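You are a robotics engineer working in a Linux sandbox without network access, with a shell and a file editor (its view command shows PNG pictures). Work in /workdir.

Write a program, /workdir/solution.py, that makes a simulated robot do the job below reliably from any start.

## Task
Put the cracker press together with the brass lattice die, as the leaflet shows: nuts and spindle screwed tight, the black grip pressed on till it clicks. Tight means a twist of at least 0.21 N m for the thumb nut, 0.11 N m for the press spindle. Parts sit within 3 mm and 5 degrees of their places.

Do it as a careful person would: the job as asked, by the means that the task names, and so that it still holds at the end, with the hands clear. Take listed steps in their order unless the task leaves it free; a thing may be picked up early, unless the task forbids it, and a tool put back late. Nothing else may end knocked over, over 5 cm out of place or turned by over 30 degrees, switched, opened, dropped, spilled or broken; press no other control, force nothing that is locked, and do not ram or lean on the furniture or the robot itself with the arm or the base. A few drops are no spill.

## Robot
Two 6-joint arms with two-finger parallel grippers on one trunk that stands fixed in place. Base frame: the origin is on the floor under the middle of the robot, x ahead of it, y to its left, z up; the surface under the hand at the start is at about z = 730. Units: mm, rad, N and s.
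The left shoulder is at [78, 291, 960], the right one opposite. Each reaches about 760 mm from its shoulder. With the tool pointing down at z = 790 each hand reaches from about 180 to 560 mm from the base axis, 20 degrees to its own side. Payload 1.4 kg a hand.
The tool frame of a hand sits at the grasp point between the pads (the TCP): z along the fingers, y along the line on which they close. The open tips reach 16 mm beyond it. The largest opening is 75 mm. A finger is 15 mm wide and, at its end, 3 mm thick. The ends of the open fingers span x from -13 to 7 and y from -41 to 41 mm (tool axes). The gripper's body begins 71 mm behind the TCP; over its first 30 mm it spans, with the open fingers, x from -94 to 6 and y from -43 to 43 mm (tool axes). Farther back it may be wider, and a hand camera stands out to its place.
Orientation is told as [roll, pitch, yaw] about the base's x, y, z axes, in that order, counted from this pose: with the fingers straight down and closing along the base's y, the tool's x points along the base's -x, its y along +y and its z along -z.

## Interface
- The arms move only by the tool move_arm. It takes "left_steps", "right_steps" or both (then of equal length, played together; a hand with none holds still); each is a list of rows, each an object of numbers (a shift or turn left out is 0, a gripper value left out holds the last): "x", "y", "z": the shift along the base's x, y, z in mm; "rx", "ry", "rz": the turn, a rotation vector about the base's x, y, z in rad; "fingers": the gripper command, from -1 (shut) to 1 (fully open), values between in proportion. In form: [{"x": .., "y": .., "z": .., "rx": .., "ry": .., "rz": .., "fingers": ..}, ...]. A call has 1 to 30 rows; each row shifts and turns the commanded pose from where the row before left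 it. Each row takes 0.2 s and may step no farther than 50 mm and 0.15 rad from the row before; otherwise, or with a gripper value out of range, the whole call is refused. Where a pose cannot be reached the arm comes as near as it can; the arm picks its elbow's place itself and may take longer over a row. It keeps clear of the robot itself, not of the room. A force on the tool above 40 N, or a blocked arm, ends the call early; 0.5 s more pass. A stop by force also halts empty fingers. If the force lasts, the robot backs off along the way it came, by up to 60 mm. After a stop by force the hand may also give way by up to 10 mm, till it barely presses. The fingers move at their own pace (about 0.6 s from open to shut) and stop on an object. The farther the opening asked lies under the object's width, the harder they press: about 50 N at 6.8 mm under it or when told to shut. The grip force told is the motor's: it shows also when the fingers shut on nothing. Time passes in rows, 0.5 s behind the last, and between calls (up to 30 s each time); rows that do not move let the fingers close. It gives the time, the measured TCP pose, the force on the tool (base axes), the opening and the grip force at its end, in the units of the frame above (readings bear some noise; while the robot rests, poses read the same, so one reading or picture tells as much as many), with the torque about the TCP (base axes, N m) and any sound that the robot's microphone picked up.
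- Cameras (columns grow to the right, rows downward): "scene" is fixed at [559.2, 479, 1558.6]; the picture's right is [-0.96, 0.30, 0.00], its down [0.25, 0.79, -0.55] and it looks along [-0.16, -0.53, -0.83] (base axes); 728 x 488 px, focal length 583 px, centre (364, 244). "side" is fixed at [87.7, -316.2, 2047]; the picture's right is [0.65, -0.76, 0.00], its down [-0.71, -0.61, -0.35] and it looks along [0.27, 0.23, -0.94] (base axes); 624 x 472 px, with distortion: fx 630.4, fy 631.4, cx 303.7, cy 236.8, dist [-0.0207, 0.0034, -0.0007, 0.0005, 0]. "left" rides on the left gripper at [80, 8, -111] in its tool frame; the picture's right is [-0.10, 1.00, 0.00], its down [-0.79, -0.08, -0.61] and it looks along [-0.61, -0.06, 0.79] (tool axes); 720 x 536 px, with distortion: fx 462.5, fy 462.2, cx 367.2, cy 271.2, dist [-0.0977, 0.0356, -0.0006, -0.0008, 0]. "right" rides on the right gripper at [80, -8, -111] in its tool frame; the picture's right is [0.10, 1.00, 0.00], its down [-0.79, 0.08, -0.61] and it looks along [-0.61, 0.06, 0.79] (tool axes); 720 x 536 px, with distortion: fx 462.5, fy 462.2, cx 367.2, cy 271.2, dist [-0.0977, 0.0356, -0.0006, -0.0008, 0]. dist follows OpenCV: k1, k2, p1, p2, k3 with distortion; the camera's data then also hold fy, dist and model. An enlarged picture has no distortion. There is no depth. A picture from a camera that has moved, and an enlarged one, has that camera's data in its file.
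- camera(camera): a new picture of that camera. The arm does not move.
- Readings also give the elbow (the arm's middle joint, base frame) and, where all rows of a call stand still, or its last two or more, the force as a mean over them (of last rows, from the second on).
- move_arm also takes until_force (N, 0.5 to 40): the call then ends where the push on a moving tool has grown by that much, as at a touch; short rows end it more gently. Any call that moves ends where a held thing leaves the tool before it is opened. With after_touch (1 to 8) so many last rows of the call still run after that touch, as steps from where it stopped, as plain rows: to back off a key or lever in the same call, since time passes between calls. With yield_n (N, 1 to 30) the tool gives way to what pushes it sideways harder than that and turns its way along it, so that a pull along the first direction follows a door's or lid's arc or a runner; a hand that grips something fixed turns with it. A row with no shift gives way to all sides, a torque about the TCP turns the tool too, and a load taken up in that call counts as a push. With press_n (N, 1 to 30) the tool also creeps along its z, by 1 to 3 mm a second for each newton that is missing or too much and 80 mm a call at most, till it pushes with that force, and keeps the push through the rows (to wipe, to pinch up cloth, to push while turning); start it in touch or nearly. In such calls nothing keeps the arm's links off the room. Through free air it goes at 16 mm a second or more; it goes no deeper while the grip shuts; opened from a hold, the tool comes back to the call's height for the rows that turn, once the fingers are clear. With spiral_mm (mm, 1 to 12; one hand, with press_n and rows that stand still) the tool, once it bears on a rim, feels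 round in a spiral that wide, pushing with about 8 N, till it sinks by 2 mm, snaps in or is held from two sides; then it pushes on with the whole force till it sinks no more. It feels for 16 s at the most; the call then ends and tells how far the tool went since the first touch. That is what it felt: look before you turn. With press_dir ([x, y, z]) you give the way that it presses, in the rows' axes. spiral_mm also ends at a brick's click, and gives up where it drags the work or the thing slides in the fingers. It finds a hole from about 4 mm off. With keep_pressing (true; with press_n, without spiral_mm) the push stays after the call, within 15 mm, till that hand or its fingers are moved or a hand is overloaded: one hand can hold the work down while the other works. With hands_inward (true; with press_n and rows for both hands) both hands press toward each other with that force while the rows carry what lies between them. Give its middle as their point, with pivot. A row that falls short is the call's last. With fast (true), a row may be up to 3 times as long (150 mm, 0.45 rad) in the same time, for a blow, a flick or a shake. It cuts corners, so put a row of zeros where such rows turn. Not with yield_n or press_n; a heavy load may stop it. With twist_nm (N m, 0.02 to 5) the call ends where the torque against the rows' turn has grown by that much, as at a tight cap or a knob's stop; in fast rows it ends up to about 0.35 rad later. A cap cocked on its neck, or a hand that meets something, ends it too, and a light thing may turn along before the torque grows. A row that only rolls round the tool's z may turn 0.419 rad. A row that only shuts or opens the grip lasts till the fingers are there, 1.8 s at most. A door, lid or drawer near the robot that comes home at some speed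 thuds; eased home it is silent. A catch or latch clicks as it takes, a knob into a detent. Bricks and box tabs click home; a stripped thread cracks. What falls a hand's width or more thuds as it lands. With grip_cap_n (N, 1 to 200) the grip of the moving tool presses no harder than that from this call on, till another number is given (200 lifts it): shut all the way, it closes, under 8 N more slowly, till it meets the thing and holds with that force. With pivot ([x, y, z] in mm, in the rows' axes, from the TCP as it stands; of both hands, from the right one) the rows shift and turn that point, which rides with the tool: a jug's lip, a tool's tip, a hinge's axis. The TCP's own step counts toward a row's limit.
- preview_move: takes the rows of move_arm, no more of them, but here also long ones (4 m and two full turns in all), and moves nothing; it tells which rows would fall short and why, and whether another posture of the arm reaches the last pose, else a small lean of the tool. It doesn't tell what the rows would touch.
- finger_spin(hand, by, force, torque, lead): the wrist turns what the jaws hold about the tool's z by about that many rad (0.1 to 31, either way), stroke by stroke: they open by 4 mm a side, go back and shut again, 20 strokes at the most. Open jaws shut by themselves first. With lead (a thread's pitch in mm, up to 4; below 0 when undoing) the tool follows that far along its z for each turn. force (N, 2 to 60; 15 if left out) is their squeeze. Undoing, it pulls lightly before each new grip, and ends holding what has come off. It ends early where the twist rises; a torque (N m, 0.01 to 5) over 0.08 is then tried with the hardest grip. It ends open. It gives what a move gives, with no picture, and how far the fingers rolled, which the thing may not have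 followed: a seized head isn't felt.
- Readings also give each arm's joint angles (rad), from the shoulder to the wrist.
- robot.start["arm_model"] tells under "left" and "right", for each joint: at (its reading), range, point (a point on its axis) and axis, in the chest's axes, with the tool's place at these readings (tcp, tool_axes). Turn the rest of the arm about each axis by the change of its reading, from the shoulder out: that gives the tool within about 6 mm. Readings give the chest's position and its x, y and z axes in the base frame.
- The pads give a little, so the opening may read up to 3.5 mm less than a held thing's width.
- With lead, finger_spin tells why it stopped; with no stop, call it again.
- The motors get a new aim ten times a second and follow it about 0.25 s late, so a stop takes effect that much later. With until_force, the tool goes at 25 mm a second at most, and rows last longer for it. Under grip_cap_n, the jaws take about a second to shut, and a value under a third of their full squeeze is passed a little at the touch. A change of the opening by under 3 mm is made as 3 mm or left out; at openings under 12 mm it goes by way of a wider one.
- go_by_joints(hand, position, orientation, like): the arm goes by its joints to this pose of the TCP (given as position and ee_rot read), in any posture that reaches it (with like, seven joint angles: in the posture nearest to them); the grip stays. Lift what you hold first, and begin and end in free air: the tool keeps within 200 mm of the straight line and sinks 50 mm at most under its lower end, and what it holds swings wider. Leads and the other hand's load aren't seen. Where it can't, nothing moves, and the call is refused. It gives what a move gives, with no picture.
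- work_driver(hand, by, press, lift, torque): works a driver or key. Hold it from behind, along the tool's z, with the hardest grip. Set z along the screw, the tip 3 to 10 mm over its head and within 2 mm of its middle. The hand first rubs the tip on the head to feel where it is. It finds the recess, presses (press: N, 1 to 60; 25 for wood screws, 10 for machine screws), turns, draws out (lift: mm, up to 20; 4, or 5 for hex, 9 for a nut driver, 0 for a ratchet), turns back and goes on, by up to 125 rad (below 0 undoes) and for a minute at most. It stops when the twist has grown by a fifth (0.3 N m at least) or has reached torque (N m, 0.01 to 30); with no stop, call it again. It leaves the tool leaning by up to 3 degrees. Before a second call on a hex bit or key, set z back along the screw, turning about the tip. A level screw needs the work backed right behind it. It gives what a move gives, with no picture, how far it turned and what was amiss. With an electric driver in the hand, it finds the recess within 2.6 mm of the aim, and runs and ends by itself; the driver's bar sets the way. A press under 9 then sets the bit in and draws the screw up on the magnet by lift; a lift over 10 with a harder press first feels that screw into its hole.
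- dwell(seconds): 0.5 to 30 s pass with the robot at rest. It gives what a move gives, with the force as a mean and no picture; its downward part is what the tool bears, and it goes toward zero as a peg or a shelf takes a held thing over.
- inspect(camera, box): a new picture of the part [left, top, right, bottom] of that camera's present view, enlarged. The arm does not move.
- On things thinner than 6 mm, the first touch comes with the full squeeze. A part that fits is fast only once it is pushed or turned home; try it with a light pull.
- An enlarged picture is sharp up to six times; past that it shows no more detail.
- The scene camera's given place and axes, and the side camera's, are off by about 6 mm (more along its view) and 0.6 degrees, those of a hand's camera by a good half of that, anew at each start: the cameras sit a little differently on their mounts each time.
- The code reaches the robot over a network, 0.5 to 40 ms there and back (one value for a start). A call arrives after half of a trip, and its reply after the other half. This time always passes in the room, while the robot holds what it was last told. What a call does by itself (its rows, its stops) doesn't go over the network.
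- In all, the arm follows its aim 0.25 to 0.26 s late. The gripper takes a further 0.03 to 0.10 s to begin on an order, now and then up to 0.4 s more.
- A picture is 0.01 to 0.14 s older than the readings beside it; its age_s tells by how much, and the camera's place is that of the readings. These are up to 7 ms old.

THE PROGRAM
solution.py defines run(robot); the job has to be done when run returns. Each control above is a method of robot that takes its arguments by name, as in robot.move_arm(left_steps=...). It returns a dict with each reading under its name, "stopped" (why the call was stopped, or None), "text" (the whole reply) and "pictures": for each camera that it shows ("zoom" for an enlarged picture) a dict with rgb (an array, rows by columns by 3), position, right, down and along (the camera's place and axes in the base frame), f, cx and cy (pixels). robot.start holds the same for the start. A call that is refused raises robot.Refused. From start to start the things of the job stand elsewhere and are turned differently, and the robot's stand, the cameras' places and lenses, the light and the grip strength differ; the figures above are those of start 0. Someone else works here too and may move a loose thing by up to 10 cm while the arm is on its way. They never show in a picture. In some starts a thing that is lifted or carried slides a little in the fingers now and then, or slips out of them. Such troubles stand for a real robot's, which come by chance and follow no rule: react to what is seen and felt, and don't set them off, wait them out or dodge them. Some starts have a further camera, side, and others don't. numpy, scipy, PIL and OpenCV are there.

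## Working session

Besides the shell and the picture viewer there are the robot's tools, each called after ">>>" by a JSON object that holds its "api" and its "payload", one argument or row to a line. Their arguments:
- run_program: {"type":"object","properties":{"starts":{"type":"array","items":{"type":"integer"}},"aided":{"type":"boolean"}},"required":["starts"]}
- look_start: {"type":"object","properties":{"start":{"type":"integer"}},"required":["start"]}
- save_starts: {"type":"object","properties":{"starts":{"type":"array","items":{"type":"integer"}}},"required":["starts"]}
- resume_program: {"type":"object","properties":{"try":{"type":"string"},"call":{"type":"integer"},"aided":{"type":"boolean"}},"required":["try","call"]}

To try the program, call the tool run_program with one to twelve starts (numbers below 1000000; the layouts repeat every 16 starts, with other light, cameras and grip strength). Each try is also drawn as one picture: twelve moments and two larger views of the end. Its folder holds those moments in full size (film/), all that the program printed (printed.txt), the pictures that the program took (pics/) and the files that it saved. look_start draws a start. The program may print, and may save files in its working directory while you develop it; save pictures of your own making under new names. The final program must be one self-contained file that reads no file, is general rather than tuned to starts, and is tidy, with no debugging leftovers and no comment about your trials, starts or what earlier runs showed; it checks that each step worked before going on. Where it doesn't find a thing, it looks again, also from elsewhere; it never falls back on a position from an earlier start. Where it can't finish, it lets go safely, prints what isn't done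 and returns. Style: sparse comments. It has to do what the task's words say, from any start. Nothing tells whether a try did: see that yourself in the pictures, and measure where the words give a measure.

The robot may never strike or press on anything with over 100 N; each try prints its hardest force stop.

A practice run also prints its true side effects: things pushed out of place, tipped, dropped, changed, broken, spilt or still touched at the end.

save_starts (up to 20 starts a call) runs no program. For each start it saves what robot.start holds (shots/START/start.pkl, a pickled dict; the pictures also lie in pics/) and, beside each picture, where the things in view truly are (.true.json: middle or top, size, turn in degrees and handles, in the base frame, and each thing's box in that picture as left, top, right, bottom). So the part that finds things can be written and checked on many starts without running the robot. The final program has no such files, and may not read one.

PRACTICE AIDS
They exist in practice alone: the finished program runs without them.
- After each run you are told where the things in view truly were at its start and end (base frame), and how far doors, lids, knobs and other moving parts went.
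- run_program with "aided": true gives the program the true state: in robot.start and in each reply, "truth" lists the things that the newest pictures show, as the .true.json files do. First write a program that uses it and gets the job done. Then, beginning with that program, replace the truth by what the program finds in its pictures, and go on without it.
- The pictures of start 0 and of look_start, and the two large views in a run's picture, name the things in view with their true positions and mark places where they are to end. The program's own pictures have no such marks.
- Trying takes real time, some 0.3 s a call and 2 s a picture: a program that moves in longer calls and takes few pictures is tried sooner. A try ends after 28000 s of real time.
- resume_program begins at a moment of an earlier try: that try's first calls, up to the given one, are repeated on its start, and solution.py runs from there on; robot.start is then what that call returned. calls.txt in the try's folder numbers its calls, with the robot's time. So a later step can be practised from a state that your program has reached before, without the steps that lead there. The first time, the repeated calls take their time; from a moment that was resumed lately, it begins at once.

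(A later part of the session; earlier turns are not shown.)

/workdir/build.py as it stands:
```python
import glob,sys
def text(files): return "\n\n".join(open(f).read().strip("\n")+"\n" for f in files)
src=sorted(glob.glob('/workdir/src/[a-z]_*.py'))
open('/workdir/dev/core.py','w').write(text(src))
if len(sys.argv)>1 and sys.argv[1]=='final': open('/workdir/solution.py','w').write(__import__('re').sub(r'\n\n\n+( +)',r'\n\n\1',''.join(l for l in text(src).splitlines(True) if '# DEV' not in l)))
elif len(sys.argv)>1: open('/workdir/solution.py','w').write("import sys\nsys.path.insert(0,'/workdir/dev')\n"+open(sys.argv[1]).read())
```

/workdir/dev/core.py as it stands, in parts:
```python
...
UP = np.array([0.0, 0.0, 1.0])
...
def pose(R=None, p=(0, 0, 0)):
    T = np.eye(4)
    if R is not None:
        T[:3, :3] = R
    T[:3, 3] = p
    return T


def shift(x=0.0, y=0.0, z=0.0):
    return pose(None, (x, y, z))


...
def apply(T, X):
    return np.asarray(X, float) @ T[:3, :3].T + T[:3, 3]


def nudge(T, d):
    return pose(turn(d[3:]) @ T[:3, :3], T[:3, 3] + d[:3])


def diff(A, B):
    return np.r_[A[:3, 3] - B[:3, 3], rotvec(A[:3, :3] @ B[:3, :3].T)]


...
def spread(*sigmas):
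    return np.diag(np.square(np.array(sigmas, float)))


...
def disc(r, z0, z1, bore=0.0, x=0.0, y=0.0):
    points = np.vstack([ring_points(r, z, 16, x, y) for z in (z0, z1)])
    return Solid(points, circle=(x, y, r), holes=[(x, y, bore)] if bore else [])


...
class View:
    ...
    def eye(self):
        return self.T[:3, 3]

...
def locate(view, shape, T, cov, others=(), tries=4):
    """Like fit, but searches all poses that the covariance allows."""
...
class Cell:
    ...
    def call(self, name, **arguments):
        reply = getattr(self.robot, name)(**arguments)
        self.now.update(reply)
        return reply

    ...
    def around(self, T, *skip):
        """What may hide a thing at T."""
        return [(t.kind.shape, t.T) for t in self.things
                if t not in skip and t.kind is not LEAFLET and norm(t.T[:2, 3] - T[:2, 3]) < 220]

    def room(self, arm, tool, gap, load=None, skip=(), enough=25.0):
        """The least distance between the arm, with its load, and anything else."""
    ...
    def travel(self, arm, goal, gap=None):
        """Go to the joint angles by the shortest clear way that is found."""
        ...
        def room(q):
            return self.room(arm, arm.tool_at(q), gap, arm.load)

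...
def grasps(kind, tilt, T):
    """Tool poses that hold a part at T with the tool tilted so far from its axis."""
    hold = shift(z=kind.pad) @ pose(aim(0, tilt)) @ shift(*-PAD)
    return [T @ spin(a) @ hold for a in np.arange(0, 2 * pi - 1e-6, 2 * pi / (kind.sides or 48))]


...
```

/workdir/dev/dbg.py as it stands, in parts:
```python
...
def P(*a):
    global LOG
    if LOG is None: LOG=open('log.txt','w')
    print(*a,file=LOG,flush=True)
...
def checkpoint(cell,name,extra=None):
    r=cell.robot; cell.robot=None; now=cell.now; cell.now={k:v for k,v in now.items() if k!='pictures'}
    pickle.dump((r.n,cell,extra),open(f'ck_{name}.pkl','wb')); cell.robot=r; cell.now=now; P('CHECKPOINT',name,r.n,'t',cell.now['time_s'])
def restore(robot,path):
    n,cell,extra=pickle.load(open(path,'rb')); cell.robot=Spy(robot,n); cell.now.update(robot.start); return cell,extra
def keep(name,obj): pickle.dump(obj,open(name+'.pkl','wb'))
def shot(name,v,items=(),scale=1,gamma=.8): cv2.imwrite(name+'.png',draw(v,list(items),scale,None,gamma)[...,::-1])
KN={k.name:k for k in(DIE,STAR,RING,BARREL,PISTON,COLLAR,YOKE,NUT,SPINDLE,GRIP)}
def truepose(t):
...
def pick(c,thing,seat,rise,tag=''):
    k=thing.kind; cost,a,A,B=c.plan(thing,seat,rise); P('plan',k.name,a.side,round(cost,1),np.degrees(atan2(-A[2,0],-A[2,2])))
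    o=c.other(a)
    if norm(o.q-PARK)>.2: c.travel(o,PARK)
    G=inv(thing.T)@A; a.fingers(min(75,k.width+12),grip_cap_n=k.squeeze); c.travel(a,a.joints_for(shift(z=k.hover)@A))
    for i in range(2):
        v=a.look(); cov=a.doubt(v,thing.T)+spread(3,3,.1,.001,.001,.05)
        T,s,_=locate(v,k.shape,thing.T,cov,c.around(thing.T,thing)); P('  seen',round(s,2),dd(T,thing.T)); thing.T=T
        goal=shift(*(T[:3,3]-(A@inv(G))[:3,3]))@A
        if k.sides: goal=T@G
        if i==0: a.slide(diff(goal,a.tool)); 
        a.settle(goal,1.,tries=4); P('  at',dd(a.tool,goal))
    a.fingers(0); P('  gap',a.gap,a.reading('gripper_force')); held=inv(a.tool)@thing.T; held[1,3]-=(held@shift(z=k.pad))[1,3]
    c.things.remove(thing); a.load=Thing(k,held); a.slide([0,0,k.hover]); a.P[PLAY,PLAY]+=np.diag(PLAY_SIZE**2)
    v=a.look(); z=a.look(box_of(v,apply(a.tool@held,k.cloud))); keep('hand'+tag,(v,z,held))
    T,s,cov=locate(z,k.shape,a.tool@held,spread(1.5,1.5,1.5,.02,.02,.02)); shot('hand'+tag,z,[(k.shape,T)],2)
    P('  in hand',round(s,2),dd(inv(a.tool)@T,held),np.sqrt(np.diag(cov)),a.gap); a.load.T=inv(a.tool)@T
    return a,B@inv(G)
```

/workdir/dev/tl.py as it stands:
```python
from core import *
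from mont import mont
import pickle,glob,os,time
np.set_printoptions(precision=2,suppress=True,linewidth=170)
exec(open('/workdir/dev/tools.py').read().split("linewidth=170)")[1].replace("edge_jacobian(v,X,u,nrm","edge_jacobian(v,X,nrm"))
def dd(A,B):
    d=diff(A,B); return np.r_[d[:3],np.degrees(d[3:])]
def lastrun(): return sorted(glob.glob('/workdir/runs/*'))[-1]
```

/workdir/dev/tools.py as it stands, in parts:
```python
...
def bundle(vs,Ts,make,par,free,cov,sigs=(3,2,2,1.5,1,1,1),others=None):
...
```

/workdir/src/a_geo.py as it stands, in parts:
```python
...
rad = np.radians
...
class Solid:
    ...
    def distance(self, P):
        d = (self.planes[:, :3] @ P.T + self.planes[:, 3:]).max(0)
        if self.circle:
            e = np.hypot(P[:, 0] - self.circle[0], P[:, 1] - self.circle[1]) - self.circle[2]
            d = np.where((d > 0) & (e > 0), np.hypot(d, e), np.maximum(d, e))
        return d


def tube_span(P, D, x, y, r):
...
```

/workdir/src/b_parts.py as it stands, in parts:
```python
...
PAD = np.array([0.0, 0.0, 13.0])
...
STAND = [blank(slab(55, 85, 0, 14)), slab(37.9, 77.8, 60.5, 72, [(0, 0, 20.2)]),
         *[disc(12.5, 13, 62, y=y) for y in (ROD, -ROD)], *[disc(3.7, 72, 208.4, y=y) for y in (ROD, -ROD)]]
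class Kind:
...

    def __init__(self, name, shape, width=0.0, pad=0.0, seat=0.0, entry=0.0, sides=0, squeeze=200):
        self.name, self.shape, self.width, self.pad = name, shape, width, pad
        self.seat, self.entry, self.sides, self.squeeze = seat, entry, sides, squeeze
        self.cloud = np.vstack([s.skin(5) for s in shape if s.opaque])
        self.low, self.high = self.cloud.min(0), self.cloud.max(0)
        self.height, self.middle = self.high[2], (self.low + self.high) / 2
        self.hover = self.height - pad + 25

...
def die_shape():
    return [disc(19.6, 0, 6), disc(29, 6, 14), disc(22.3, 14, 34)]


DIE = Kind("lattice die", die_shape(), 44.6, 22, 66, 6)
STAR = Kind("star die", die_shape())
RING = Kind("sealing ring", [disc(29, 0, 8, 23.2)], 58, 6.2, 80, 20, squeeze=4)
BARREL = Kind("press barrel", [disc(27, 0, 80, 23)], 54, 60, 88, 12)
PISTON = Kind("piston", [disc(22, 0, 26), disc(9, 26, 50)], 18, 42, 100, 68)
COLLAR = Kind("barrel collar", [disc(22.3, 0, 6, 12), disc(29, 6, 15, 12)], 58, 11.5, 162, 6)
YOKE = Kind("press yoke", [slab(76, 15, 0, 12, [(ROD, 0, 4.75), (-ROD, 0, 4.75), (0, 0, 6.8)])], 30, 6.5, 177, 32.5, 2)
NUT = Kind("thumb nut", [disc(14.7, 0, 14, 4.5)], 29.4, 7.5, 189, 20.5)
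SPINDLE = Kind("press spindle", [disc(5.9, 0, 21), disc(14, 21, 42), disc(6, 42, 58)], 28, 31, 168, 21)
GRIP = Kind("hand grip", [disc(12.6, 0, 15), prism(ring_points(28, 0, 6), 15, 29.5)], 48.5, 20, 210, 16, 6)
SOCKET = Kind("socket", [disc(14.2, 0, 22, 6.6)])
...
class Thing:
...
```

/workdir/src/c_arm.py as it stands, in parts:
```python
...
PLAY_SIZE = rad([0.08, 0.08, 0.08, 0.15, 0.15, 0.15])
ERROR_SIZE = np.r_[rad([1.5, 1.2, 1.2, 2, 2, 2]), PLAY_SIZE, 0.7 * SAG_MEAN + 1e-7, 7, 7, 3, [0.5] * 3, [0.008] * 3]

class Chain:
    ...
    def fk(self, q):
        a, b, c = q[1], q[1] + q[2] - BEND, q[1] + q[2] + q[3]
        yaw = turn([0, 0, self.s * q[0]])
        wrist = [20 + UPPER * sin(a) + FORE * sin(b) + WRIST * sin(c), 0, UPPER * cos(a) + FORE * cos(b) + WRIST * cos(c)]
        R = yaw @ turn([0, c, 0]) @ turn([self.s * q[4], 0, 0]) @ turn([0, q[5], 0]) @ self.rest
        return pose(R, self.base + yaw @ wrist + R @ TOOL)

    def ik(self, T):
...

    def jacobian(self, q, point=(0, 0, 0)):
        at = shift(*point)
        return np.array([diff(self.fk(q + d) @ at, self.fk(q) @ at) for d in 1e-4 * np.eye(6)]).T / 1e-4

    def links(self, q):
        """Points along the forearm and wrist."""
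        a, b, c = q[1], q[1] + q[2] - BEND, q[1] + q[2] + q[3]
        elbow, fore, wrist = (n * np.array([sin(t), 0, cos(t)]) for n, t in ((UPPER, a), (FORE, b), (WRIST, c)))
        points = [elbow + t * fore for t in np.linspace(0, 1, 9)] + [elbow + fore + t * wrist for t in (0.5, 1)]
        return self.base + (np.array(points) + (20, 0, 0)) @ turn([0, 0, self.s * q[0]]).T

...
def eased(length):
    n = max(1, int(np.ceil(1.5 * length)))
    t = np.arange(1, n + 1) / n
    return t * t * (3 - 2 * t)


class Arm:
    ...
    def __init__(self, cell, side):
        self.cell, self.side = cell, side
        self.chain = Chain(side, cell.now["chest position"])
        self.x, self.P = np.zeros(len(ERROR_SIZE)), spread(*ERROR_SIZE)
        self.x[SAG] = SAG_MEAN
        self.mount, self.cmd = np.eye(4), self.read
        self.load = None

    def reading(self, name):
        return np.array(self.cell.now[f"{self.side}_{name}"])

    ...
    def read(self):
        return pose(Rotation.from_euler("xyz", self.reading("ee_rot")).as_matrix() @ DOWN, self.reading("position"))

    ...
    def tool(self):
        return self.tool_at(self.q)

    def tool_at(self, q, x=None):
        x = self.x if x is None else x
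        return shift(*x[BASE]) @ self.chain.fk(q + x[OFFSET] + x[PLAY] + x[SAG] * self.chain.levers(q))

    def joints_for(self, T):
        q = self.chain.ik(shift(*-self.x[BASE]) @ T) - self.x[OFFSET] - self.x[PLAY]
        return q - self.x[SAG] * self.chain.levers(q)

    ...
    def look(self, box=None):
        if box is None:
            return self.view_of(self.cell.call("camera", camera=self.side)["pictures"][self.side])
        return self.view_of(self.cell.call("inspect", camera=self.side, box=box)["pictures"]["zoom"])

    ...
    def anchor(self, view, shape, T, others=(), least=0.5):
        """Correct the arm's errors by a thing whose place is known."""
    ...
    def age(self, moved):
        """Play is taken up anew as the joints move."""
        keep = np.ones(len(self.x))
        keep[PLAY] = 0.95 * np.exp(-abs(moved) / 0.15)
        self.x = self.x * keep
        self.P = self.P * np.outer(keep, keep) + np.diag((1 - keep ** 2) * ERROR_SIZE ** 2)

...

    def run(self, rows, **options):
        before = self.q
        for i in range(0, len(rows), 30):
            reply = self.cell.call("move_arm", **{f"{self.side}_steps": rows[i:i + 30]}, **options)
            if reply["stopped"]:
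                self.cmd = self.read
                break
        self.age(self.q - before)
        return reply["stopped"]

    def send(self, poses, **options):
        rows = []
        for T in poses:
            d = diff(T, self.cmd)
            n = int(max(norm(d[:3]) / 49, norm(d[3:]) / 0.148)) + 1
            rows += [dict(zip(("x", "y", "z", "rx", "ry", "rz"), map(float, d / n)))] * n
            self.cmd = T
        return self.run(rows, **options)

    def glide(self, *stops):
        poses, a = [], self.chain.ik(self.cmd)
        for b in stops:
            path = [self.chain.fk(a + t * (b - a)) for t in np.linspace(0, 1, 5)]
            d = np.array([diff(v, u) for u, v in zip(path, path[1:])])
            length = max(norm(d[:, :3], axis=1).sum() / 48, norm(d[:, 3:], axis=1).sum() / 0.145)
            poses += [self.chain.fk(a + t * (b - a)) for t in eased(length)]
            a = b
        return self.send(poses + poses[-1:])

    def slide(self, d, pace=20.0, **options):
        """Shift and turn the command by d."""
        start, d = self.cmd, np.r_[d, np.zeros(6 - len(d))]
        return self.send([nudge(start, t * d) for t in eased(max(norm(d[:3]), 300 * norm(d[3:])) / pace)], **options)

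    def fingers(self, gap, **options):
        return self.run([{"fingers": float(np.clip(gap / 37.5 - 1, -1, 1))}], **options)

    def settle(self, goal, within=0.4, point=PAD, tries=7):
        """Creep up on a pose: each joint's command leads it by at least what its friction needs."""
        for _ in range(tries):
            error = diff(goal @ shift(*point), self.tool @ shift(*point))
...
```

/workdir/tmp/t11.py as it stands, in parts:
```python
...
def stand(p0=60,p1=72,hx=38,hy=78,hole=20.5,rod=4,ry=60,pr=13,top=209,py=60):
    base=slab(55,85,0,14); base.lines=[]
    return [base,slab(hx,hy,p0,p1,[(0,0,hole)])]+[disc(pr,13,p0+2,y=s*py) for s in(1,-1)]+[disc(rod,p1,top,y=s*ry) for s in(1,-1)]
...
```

View /workdir/tmp/a.png

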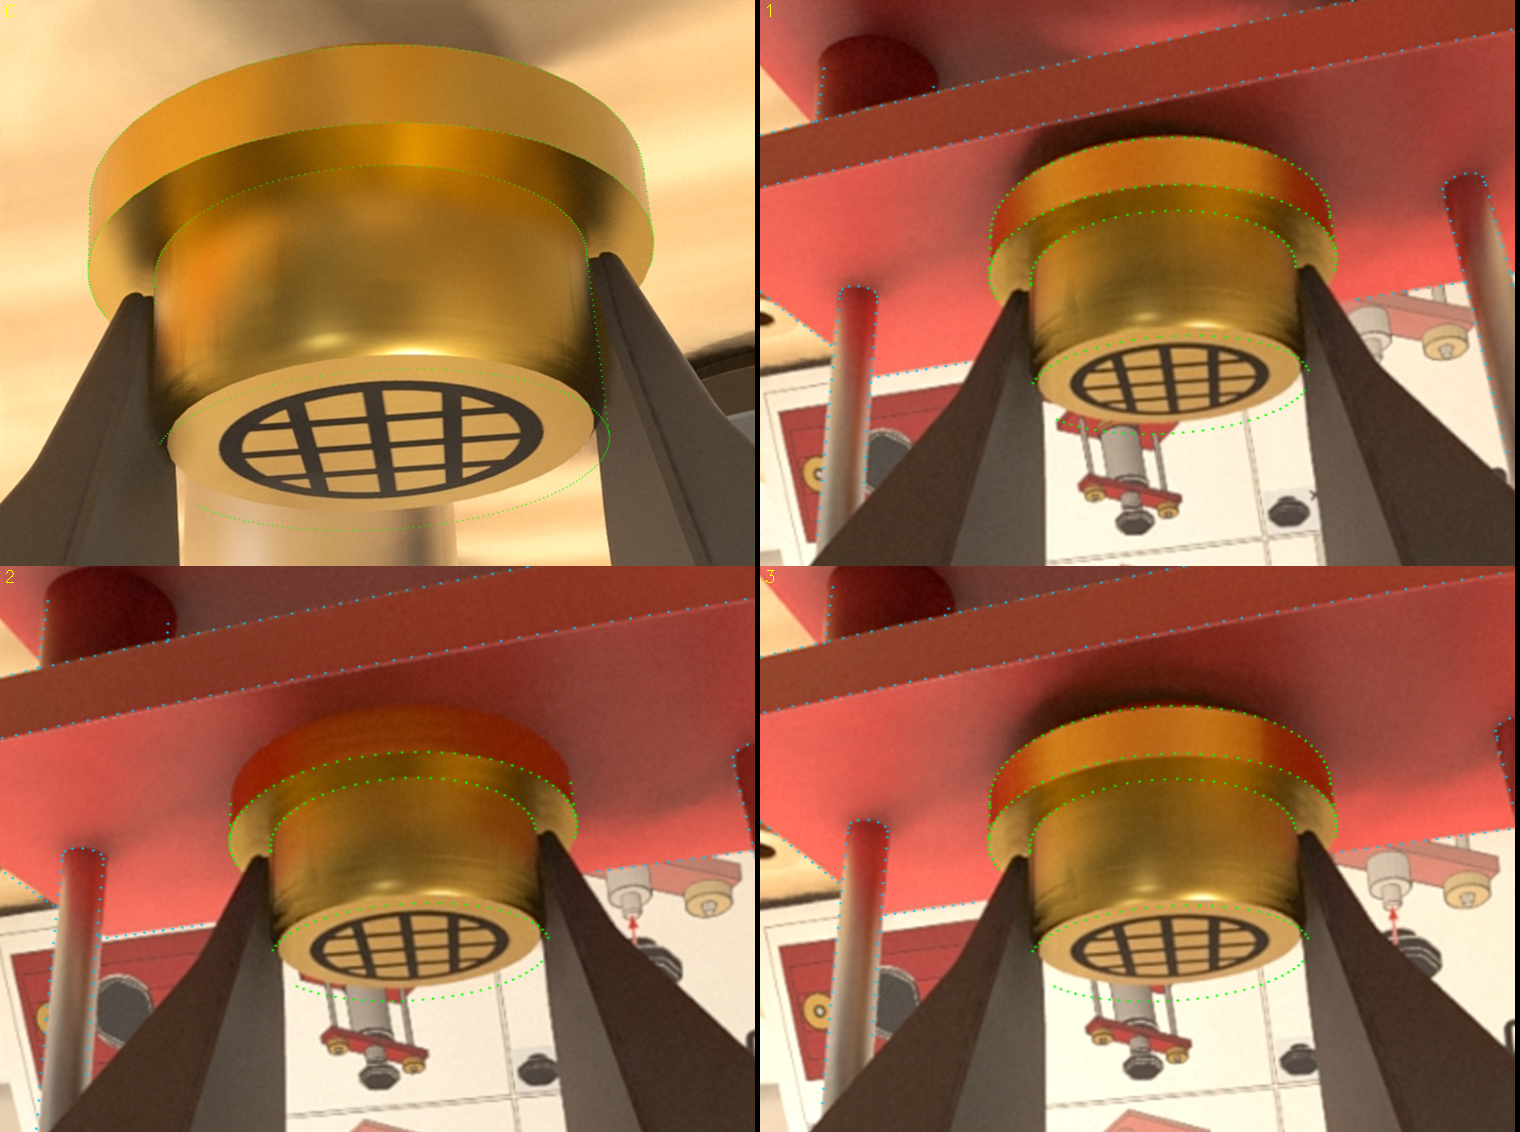

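```bash
cd /workdir; cat > tmp/t17.py <<'E'
import sys; sys.path.insert(0,'dev')
from tl import *
v,z,held=pickle.load(open('runs/013_start2/hand.pkl','rb'))
def make(r,z0,z1,rb,zb,rt,h,rp): return [disc(r,z0,z1),disc(rb,z1,zb),disc(rt,zb,h),disc(rp,h-.02,h)]
par=dict(r=29,z0=8,z1=16,rb=22.3,zb=32,rt=21.5,h=34,rp=16.5)
T=locate(z,make(**par),z.tool@held,spread(1.5,1.5,1.5,.02,.02,.02))[0]
par,Ts,res=bundle([z],[T],make,par,['z0','rb','rt','h','rp'],spread(3,3,3,.02,.02,.02),sigs=(6,4,3,2,2,1.5,1));print(par,res,dd(inv(z.tool)@Ts[0],held))
E
python3 tmp/t17.py
python3 - <<'E'
s=open('/workdir/src/c_arm.py').read()
s=s.replace('''ERROR_SIZE = ''','''STIFFNESS = 1000 * np.array([80.0, 80, 80, 10, 10, 10])
STICK = 0.004
ERROR_SIZE = ''',1)
s=s.replace('''        self.mount, self.cmd = np.eye(4), self.read
        self.load = None
''','''        self.mount, self.cmd = np.eye(4), self.read
        self.goal, self.trim, self.push = self.q, np.zeros(6), np.zeros(6)
        self.load = None
''')
a=s.index("    def jacobian"); b=s.index("    def links")
s=s[:a]+'''    def jacobian(self, q):
        """For the point between the pads."""
        T = self.fk(q)
        out = np.zeros((6, 6))
        for i, d in enumerate(1e-5 * np.eye(6)):
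            step = (self.fk(q + d) - T) / 1e-5
            W = step[:3, :3] @ T[:3, :3].T
            out[:, i] = *apply(step, PAD), W[2, 1], W[0, 2], W[1, 0]
        return out

'''+s[b:]
a=s.index("    def run(self")
s=s[:a]+'''    def run(self, rows, **options):
        before = self.q
        for i in range(0, len(rows), 30):
            stopped = self.cell.call("move_arm", **{f"{self.side}_steps": rows[i:i + 30]}, **options)["stopped"]
            if stopped:
                self.cmd, self.goal, self.trim, self.push = self.read, self.q, np.zeros(6), np.zeros(6)
                break
        self.age(self.q - before)
        return stopped

    def follow(self, qs, push=None, **options):
        """Run through joint angles while the wrench that the hand exerts (N, N mm) goes over to push."""
        push = self.push if push is None else np.r_[push, np.zeros(6 - len(push))]
        weight = np.r_[self.load.kind.weight * UP if self.load else np.zeros(3), 0, 0, 0]
        rows = []
        for i, q in enumerate(qs):
            self.trim = np.clip(self.trim + q - self.goal, np.minimum(self.trim, -STICK), np.maximum(self.trim, STICK))
            wrench = weight + push + (self.push - push) * (1 - (i + 1) / len(qs))
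            T = self.chain.fk(q + self.trim + self.chain.jacobian(q).T @ wrench / STIFFNESS)
            d = diff(T, self.cmd)
            n = int(max(norm(d[:3]) / 49, norm(d[3:]) / 0.148)) + 1
            rows += [dict(zip(("x", "y", "z", "rx", "ry", "rz"), map(float, d / n)))] * n
            self.cmd, self.goal = T, q
        self.push = push
        return self.run(rows, **options)

    def glide(self, *stops):
        qs, a = [], self.goal
        for b in stops:
            path = [self.chain.fk(a + t * (b - a)) for t in np.linspace(0, 1, 5)]
            d = np.array([diff(v, u) for u, v in zip(path, path[1:])])
            length = max(norm(d[:, :3], axis=1).sum() / 45, norm(d[:, 3:], axis=1).sum() / 0.14)
            qs += [a + t * (b - a) for t in eased(length)]
            a = b
        return self.follow(qs + qs[-1:], np.zeros(6))

    def reach(self, T, push=(), pace=12.0, rows=1):
        """Go straight to a pose."""
        start = self.tool_at(self.goal)
        d = diff(T, start)
        steps = eased(max(norm(d[:3]) / pace, 300 * norm(d[3:]) / pace, rows / 1.5))
        return self.follow([self.joints_for(nudge(start, t * d)) for t in steps], push)

    def fingers(self, gap, **options):
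        return self.run([{"fingers": float(np.clip(gap / 37.5 - 1, -1, 1))}], **options)

    def settle(self, goal, within=0.5, point=PAD, tries=6):
        """Creep up on a pose against the joints' friction."""
        for _ in range(tries):
            error = diff(goal @ shift(*point), self.tool @ shift(*point))
            if norm(error[:3]) < within and norm(error[3:]) < within / 60:
                return True
            q = self.joints_for(goal)
            miss, lead = q - self.q, self.goal + self.trim - self.q
            way = np.sign(miss) * (abs(miss) > within / np.array([700, 700, 500, 330, 250, 120]))
            aim_at = self.goal + self.trim + 0.8 * miss * abs(way) + way * np.clip(0.002 - way * lead, 0, 0.006)
            self.goal, self.trim = q, np.clip(aim_at - q, -0.03, 0.03)
            self.follow([q])
        return False
'''
open('/workdir/src/c_arm.py','w').write(s)
s=open('/workdir/src/b_parts.py').read()
s=s.replace("sides=0, squeeze=200):","weight=0.0, sides=0, squeeze=200):").replace("self.seat, self.entry, self.sides, self.squeeze = seat, entry, sides, squeeze","self.seat, self.entry, self.weight, self.sides, self.squeeze = seat, entry, weight, sides, squeeze")
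s=s.replace("177, 32.5, 2)","177, 32.5, sides=2)").replace("210, 16, 6)","210, 16, sides=6)")
s=s.replace("[disc(19.6, 0, 6), disc(29, 6, 14), disc(22.3, 14, 34)]","[disc(19.5, 0, 8), disc(29, 8, 16), disc(22.3, 16, 31.5), disc(21.4, 31.5, 34)]").replace("44.6, 22, 66, 6)","44.6, 24, 64, 8, 4.0)")
open('/workdir/src/b_parts.py','w').write(s)
s=open('/workdir/dev/dbg.py').read()
s=s.replace("if i==0: a.slide(diff(goal,a.tool)); ","if i==0: a.reach(goal)").replace("a.slide([0,0,k.hover]);","a.reach(shift(z=k.hover+10)@a.tool);P('  lag',(a.goal-a.q)*1e3,'unit',a.chain.jacobian(a.q)[2]/STIFFNESS*1e3);")
s=s.replace("cell.now.update(robot.start); return","cell.now.update(robot.start)\n    for a in cell.arms:\n        if not hasattr(a,'goal'): a.goal,a.trim,a.push=a.chain.ik(a.cmd),np.zeros(6),np.zeros(6)\n    return")
s+='''
def seer(c,a,seat):
    k=a.load.kind
    def see(tag,save=False):
        v=a.look(); T,s,_=locate(v,k.shape,a.tool@a.load.T,spread(.7,.7,.7,.01,.01,.01)); v.covers.append((k.shape,T))
        held=inv(a.tool)@T; s2=a.anchor(v,STAND,c.stand,c.around(c.stand,c.things[0]))
        if save: shot(tag,v,[(k.shape,a.tool@held),(STAND,c.stand)],2)
        P(tag,round(s,2),round(s2,2),'held',dd(held,a.load.T)[[0,1,2,4]],'err',dd(a.tool@held,seat),'F',a.reading('wrist_force'),'lag',np.round((a.goal-a.q)*1e3))
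        return v
    return see
'''
open('/workdir/dev/dbg.py','w').write(s)
E
cat > tmp/e1.py <<'E'
from dbg import *
def run(robot):
    c,_=restore(robot,'/workdir/runs/010_start2/ck_cal.pkl')
    die=next(t for t in c.things if t.kind is DIE); k=DIE
    a,seat=pick(c,die,c.stand@shift(z=DIE.seat),20)
    at=lambda x,y,z: shift(x,y,z)@seat@inv(a.load.T)
    c.travel(a,a.joints_for(at(0,0,k.entry+20)))
    checkpoint(c,'die',seat); see=seer(c,a,seat); see('s0')
    W=np.array([0,0,-k.weight])
    for i,off in enumerate([(0,0),(0,2),(-2,0),(2,-2),(3,3)]):
        a.reach(at(*off,k.entry+12)); ok=a.settle(at(*off,k.entry+12),.7); see(f'a{i}')
        a.reach(at(*off,k.entry),pace=4); see(f'b{i}')
        a.reach(at(*off,k.entry-4),[0,0,-2],rows=4); see(f'c{i}')
        t=np.arange(1,31)/30; r=9*np.minimum(t/.9,(1-t)/.1)
        a.follow([a.joints_for(at(off[0]+x,off[1]+y,k.entry-4)) for x,y in zip(r*np.cos(8*pi*t),r*np.sin(8*pi*t))]); see(f'd{i}')
    a.reach(at(0,0,0),[0,0,-5],rows=4); see('seated'); checkpoint(c,'seated',seat)
    for F in([3,0,-10],[-3,0,-10],[0,3,-10],[0,-3,-10],[0,0,-15],[0,0,-24],[0,0,-34],[0,0,-42],[0,0,-50],[0,0,-5]):
        a.reach(at(0,0,0),F,rows=6); a.run([{}]*3); see(str(F)); P('    ',a.reading('mean force'),a.reading('torque'),dd(a.cmd,a.read))
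E
python3 build.py tmp/e1.py
```

```text
{'r': 29.0, 'z0': 7.94, 'z1': 16.0, 'rb': 22.41, 'zb': 32.0, 'rt': 21.28, 'h': 34.28, 'rp': 16.02} [0.66] [ 1.61 -0.84  1.15 -0.17  0.51  0.07]
```

>>> {"api": "resume_program", "payload": {
  "try": "010_start2",
  "call": 20
}}

```text
start 2: the program ran to its end; ended at 163 s after 115 calls; force stops 0; side effects: press die is still touched; picture: runs/014_start2/film.png
truly, at the start (base frame, mm): lattice die middle [465.0, 222.0, 759.0], turned 168.0 degrees; sealing ring middle [384.0, 89.0, 746.0], turned 100.0 degrees; press barrel middle [579.0, 178.0, 782.0], turned 55.0 degrees; piston middle [485.0, 111.0, 767.0], turned -19.0 degrees; barrel collar middle [582.0, 267.0, 749.0], turned 6.0 degrees; press yoke middle [355.0, -35.0, 748.0], turned -90.0 degrees; thumb nut middle [367.0, -286.0, 749.0], turned 60.0 degrees; thumb nut middle [605.0, -114.0, 749.0], turned -8.0 degrees; press spindle middle [540.0, -278.0, 756.0], turned -15.0 degrees; hand grip middle [441.0, -156.0, 757.0], turned -12.0 degrees; star die middle [350.0, 215.0, 759.0], turned -90.0 degrees; press stand middle [485.0, -25.0, 847.0], turned -90.0 degrees; orange t-shirt middle [560.0, -478.0, 752.0], its own corners (two of the hem, then the upper outer ends) [[583.0, -529.0, 733.0], [554.0, -474.0, 732.0], [622.0, -446.0, 731.0], [445.0, -522.0, 731.0]], the middle of its top edge [525.0, -433.0, 732.0], 22% lying open; plywood work board middle [570.0, -25.0, 747.0], turned -90.0 degrees; folded teal t-shirt middle [443.0, -777.0, 761.0], turned -89.0 degrees; folded teal t-shirt middle [454.0, -784.0, 740.0], turned -91.0 degrees
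truly, at the end (base frame, mm): lattice die middle [486.0, -25.0, 823.0], turned 172.0 degrees; sealing ring middle [384.0, 89.0, 746.0], turned 100.0 degrees; press barrel middle [579.0, 178.0, 782.0], turned 55.0 degrees; piston middle [485.0, 111.0, 767.0], turned -19.0 degrees; barrel collar middle [582.0, 267.0, 749.0], turned 6.0 degrees; press yoke middle [355.0, -35.0, 748.0], turned -90.0 degrees; thumb nut middle [367.0, -286.0, 749.0], turned 60.0 degrees; thumb nut middle [605.0, -114.0, 749.0], turned -8.0 degrees; press spindle middle [541.0, -275.0, 756.0], turned 74.0 degrees; hand grip middle [441.0, -156.0, 757.0], turned -12.0 degrees; press stand middle [485.0, -25.0, 847.0], turned -90.0 degrees; plywood work board middle [570.0, -25.0, 747.0], turned -90.0 degrees; leaflet middle [734.0, -25.0, 875.0], turned -90.0 degrees; star die middle [350.0, 215.0, 759.0], turned -90.0 degrees; orange t-shirt middle [560.0, -478.0, 752.0], its own corners (two of the hem, then the upper outer ends) [[583.0, -529.0, 733.0], [554.0, -474.0, 732.0], [622.0, -446.0, 731.0], [445.0, -522.0, 731.0]], the middle of its top edge [525.0, -433.0, 732.0], 22% lying open
```

```bash
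cd /workdir; R=$(ls -d runs/* | tail -1); cat $R/log.txt
```

```text
plan lattice die left 1.0 29.999999999999996
  seen 0.56 [-1.73 -0.38 -0.91  0.09  0.21 -0.05]
  at [-0.82 -0.46 -0.44 -0.06  0.14 -0.28]
  seen 0.6 [ 0.26  0.23  0.35  0.06  0.02 -0.02]
  at [ 0.39 -0.59 -0.27  0.23 -0.15 -0.19]
  gap 44.1 51.0
  lag [-3.25  0.75  0.54 10.4  -0.95  1.42] unit [ 0.   -4.96 -3.62 -8.76 -0.27  0.05]
  in hand 0.5 [ 0.11 -0.14 -0.86 -0.27  0.32  0.16] [0.06 0.03 0.03 0.   0.   0.02] 44.1
CHECKPOINT die 35 t 55.0
s0 0.65 0.75 held [ 0.18 -0.31  0.44  0.11] err [-0.76 -4.   30.82 -0.68 -0.43 -0.32] F [ 3.2 -3.2 -2.5] lag [-2. 14. -8. 11.  0. -2.]
a0 0.67 0.78 held [ 0.23 -0.38  0.66  0.12] err [ 0.5  -0.37 19.64  0.08 -0.09  0.09] F [-9.3  8.  -4.2] lag [-0.  0. -1.  1. -3. -0.]
b0 0.68 0.78 held [ 0.16 -0.23  0.27  0.02] err [ 2.1  -2.51 10.96 -0.57 -0.51  0.02] F [ 0.9 -0.9 -1.9] lag [-1.  5.  3.  7.  1. -2.]
c0 0.65 0.81 held [ 0.35 -0.72  0.35  0.16] err [-0.91  0.51  0.38  0.19  0.21  0.29] F [-0.2  0.2 -1.4] lag [-1. -3. -9.  7. -3. -4.]
d0 0.63 0.8 held [0.28 0.05 0.53 0.12] err [-0.56 -0.4   0.43 -0.17  0.29 -0.05] F [ 2.5 -3.5 -2.4] lag [ 1. -4. -3.  6.  0. -0.]
a1 0.65 0.79 held [ 0.23 -0.04  0.49  0.03] err [ 0.7   1.71 19.2   0.29 -0.   -0.24] F [-1.6  2.3 -3.4] lag [-3. -6.  9. -5. -0.  5.]
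b1 0.66 0.82 held [0.05 0.15 0.42 0.22] err [ 0.47  0.06  7.68 -0.22  0.03 -0.47] F [-1.5  1.5 -1.4] lag [-2. -0. -1.  7.  3.  5.]
c1 0.65 0.8 held [ 0.28 -0.21  0.34  0.12] err [-0.98  0.54  0.39  0.05  0.21 -0.4 ] F [-1.5  1.9 -1. ] lag [-4. -6. -3.  7.  2.  5.]
d1 0.64 0.23 held [ 0.21 -0.4   0.16  0.05] err [ 0.78  1.73  1.71 -0.22  0.    0.02] F [ 9.9 -8.5 -3.3] lag [ 2. -2. -5. 10.  2.  1.]
a2 0.66 0.79 held [ 0.03 -0.45  0.25  0.06] err [-1.53 -0.98 18.19 -0.12 -0.05  0.04] F [-4.9  3.4 -2.5] lag [ 0. -1. -5.  9.  0. -1.]
b2 0.68 0.82 held [ 0.16 -0.19  0.62  0.11] err [-1.07 -1.57  8.87 -0.3  -0.1  -0.12] F [ 6.5 -5.7 -1.7] lag [ 0.  3. -1.  6.  3.  1.]
c2 0.64 0.78 held [ 0.08 -0.2   0.33  0.12] err [-0.93  0.35  0.62 -0.05 -0.29  0.24] F [-7.2  7.3 -2. ] lag [ -1.  -1. -15.  19.  -4.  -2.]
d2 0.65 0.45 held [ 0.05 -0.18  0.34  0.14] err [ 0.8   0.79  3.59 -0.08 -0.36  0.55] F [ 2.9 -2.8 -2. ] lag [  2.  -1.  -1.   8. -10.  -4.]
a3 0.65 0.77 held [ 0.03 -0.08  0.59  0.12] err [ 2.47 -3.34 17.96  0.04  0.29 -0.09] F [ 1.   0.6 -3. ] lag [-1. -8. 12. -6.  1. -0.]
b3 0.66 0.76 held [ 0.08 -0.22  0.49  0.11] err [ 4.34 -5.39 12.26 -0.54 -0.36 -0.12] F [ 0.4 -0.2 -2.2] lag [-1.  1. 13. -3.  0.  0.]
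c3 0.67 0.8 held [-0.21 -0.09  0.34  0.29] err [ 2.98 -4.52  7.9  -0.56 -0.03 -0.35] F [ 0.2 -0.8  0.2] lag [ 0.  8. -2.  5.  6.  3.]
d3 0.65 0.72 held [ 0.15 -0.22  0.24  0.05] err [-0.08 -0.6   0.4   0.31  0.84 -0.14] F [ 2.3 -3.  -1.6] lag [  2.  -7.   7. -13.   4.   2.]
a4 0.66 0.8 held [-0.13 -0.1   0.53  0.12] err [ 4.17  2.74 17.93  0.11 -0.02 -0.19] F [ 5.  -3.9 -2. ] lag [ 1. -3. -0.  6. -2.  4.]
b4 0.68 0.82 held [ 0.05 -0.36  0.32  0.05] err [ 5.43  1.88 10.33 -0.4  -0.53 -0.11] F [-2.1  1.3 -1.9] lag [ 1.  4. -4. 10. -0.  4.]
c4 0.66 0.81 held [ 0.09 -0.29  0.53  0.06] err [ 4.65  2.54  8.14 -0.37 -0.36 -0.06] F [-3.8  2.   0.7] lag [ 1.  8. -1.  1. -1.  3.]
d4 0.66 0.82 held [ 0.17 -0.23  0.37  0.1 ] err [ 0.78  0.75  0.5  -0.3   0.61 -0.3 ] F [ 3.3 -4.6 -2.9] lag [-1. -4.  0.  2.  9. -1.]
seated 0.65 0.5 held [ 0.28 -1.02  0.03  0.07] err [-0.82 -0.33 -0.64 -0.04  0.2  -0.34] F [-3.7  4.3 -0.5] lag [ 1.  2. -5.  4.  5.  6.]
CHECKPOINT seated 105 t 131.8
[3, 0, -10] 0.66 0.81 held [ 0.47 -0.27  0.28  0.2 ] err [ 1.17  0.75  0.04 -0.01  0.01 -0.21] F [-2.4  0.8  5.9] lag [ 2. -0. -5.  5.  2.  7.]
     [-1.77  0.04  5.48] [ 0.11  0.25 -0.03] [ -1.17   8.81 -20.16   1.93   1.01   1.26]
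[-3, 0, -10] 0.66 0.15 held [ 0.46 -0.34  0.26  0.4 ] err [-3.42 -1.79 -0.82  0.09  0.67 -0.76] F [ 4.2 -1.4  6.9] lag [-5.  3. -5.  0.  6.  7.]
     [ 4.98 -1.52  7.24] [ 0.13  0.15 -0.11] [-38.16  15.37 -37.05   4.57   9.11  -0.79]
[0, 3, -10] 0.64 0.82 held [ 0.28 -0.62  0.09  0.46] err [ 0.71  0.69  0.14  0.05  0.29 -0.09] F [ 3.8 -4.   6.1] lag [ 3.  2. -5.  1. -3.  7.]
     [ 2.2  -4.07  6.65] [ 0.05  0.16 -0.09] [-23.14  30.84 -34.31   7.1    6.4    0.93]
[0, -3, -10] 0.63 0.4 held [ 0.69 -0.24  0.35  0.38] err [-2.01 -4.26  0.25 -0.47  0.3  -0.53] F [2.  0.6 6.2] lag [-5.  4. -5.  9.  8.  1.]
     [2.06 0.96 6.56] [ 0.28  0.16 -0.03] [-18.74  -5.17 -26.36   0.04   4.43  -1.12]
[0, 0, -15] 0.64 0.82 held [ 0.52 -0.25  0.5   0.61] err [ 0.56  0.5   0.07  0.05  0.31 -0.17] F [-0.4  0.5 10. ] lag [-2.  3. -9.  8.  3.  5.]
     [-0.97  1.18 10.35] [-0.07 -0.09 -0.07] [-36.96  24.98 -51.85   6.39   9.65  -0.13]
[0, 0, -24] 0.64 0.16 held [ 0.42 -0.38  0.24  0.56] err [-2.7   0.83 -2.57  0.43  0.84 -0.42] F [-0.3  1.8 19.1] lag [-2.  1. -7.  1. -1.  6.]
     [-0.98  0.91 19.47] [-0.11 -0.2  -0.01] [-69.37  45.73 -85.34  10.76  17.28  -0.42]
   STOP 124 move_arm stopped in row 6 (left hand): the arm was blocked; the commanded pose is now the measured one
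[0, 0, -34] 0.63 0.8 held [ 0.15 -0.24  0.33  0.57] err [0.99 0.43 0.2  0.11 0.25 0.  ] F [0.  0.3 3. ] lag [ 0. -2.  3. -4.  0. -2.]
     [-0.03  0.19  2.89] [-0.11 -0.05  0.04] [ 0.1   0.    0.   -0.01 -0.11 -0.11]
   STOP 127 move_arm stopped in row 6 (left hand): the arm was blocked; the commanded pose is now the measured one
[0, 0, -42] 0.64 0.8 held [0.26 0.02 0.04 0.08] err [0.9  0.55 0.16 0.16 0.41 0.11] F [-1.2  0.3  3.3] lag [ 0. -1.  3. -4.  1. -0.]
     [-1.26  0.75  3.  ] [-0.17 -0.13  0.  ] [ 0.1   0.   -0.1  -0.01 -0.11  0.  ]
   STOP 130 move_arm stopped in row 8 (left hand): the arm was blocked; the commanded pose is now the measured one
[0, 0, -50] 0.63 0.83 held [ 0.18 -0.07  0.13  0.02] err [0.91 0.42 0.12 0.16 0.35 0.11] F [-1.6  2.   2.5] lag [ 0.  1. -2.  1.  1.  0.]
     [-1.99  1.53  2.52] [-0.16 -0.07  0.  ] [ 0.1   0.    0.    0.05 -0.01  0.03]
[0, 0, -5] 0.65 0.81 held [ 0.12 -0.61  0.22  0.09] err [ 0.66  0.21  0.37 -0.02  0.11 -0.09] F [-1.7  1.5  3.7] lag [-1. -2.  6. -5. -0.  3.]
     [-0.79  0.66  3.68] [0.11 0.1  0.02] [-3.6   1.49 -4.45  0.1   0.79  0.01]
```

```bash
cd /workdir; python3 - <<'E'
s=open('/workdir/src/a_geo.py').read()
s=s.replace('''np.maximum(d, e))
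        return d''','''np.maximum(d, e))
        for x, y, r in self.holes:
            d = np.maximum(d, r - np.hypot(P[:, 0] - x, P[:, 1] - y))
        return d''')
open('/workdir/src/a_geo.py','w').write(s)
s=open('/workdir/src/b_parts.py').read()
s=s.replace("64, 8, 4.0)","64, 8, 3.3)").replace("disc(22.3, 16, 31.5), disc(21.4, 31.5, 34)","disc(22.4, 16, 32), disc(21.3, 32, 34.2)").replace("58, 6.2, 80, 20,","58, 6.2, 80, 18,").replace("54, 60, 88, 12)","54, 60, 88, 10, 1.0)").replace("18, 42, 100, 68)","18, 44, 98, 70, 0.7)")
open('/workdir/src/b_parts.py','w').write(s)
E
python3 build.py; cat > tmp/t16.py <<'E'
import sys; sys.path.insert(0,'dev')
from dbg import *
n,c,_=pickle.load(open('runs/010_start2/ck_cal.pkl','rb'))
c.things.append(Thing(BARREL,c.stand@shift(z=88))); a=c.arms[0]
for t in(15,25,35,45):
    print(t,[round(c.room(a,grasps(PISTON,rad(t),c.stand@shift(z=98+d))[-4],22),1) for d in(4,8,12,16,20,24,28)])
E
python3 tmp/t16.py
```

```text
15 [np.float64(-0.9), np.float64(1.0), np.float64(1.5), np.float64(2.9), np.float64(3.9), np.float64(5.2), np.float64(5.6)]
25 [np.float64(-1.7), np.float64(-0.2), np.float64(0.5), np.float64(1.8), np.float64(3.2), np.float64(4.9), np.float64(5.1)]
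35 [np.float64(-1.6), np.float64(-1.6), np.float64(-1.2), np.float64(0.7), np.float64(1.8), np.float64(2.9), np.float64(5.0)]
45 [np.float64(-2.0), np.float64(-2.0), np.float64(-2.0), np.float64(-2.0), np.float64(0.1), np.float64(2.2), np.float64(4.7)]
```

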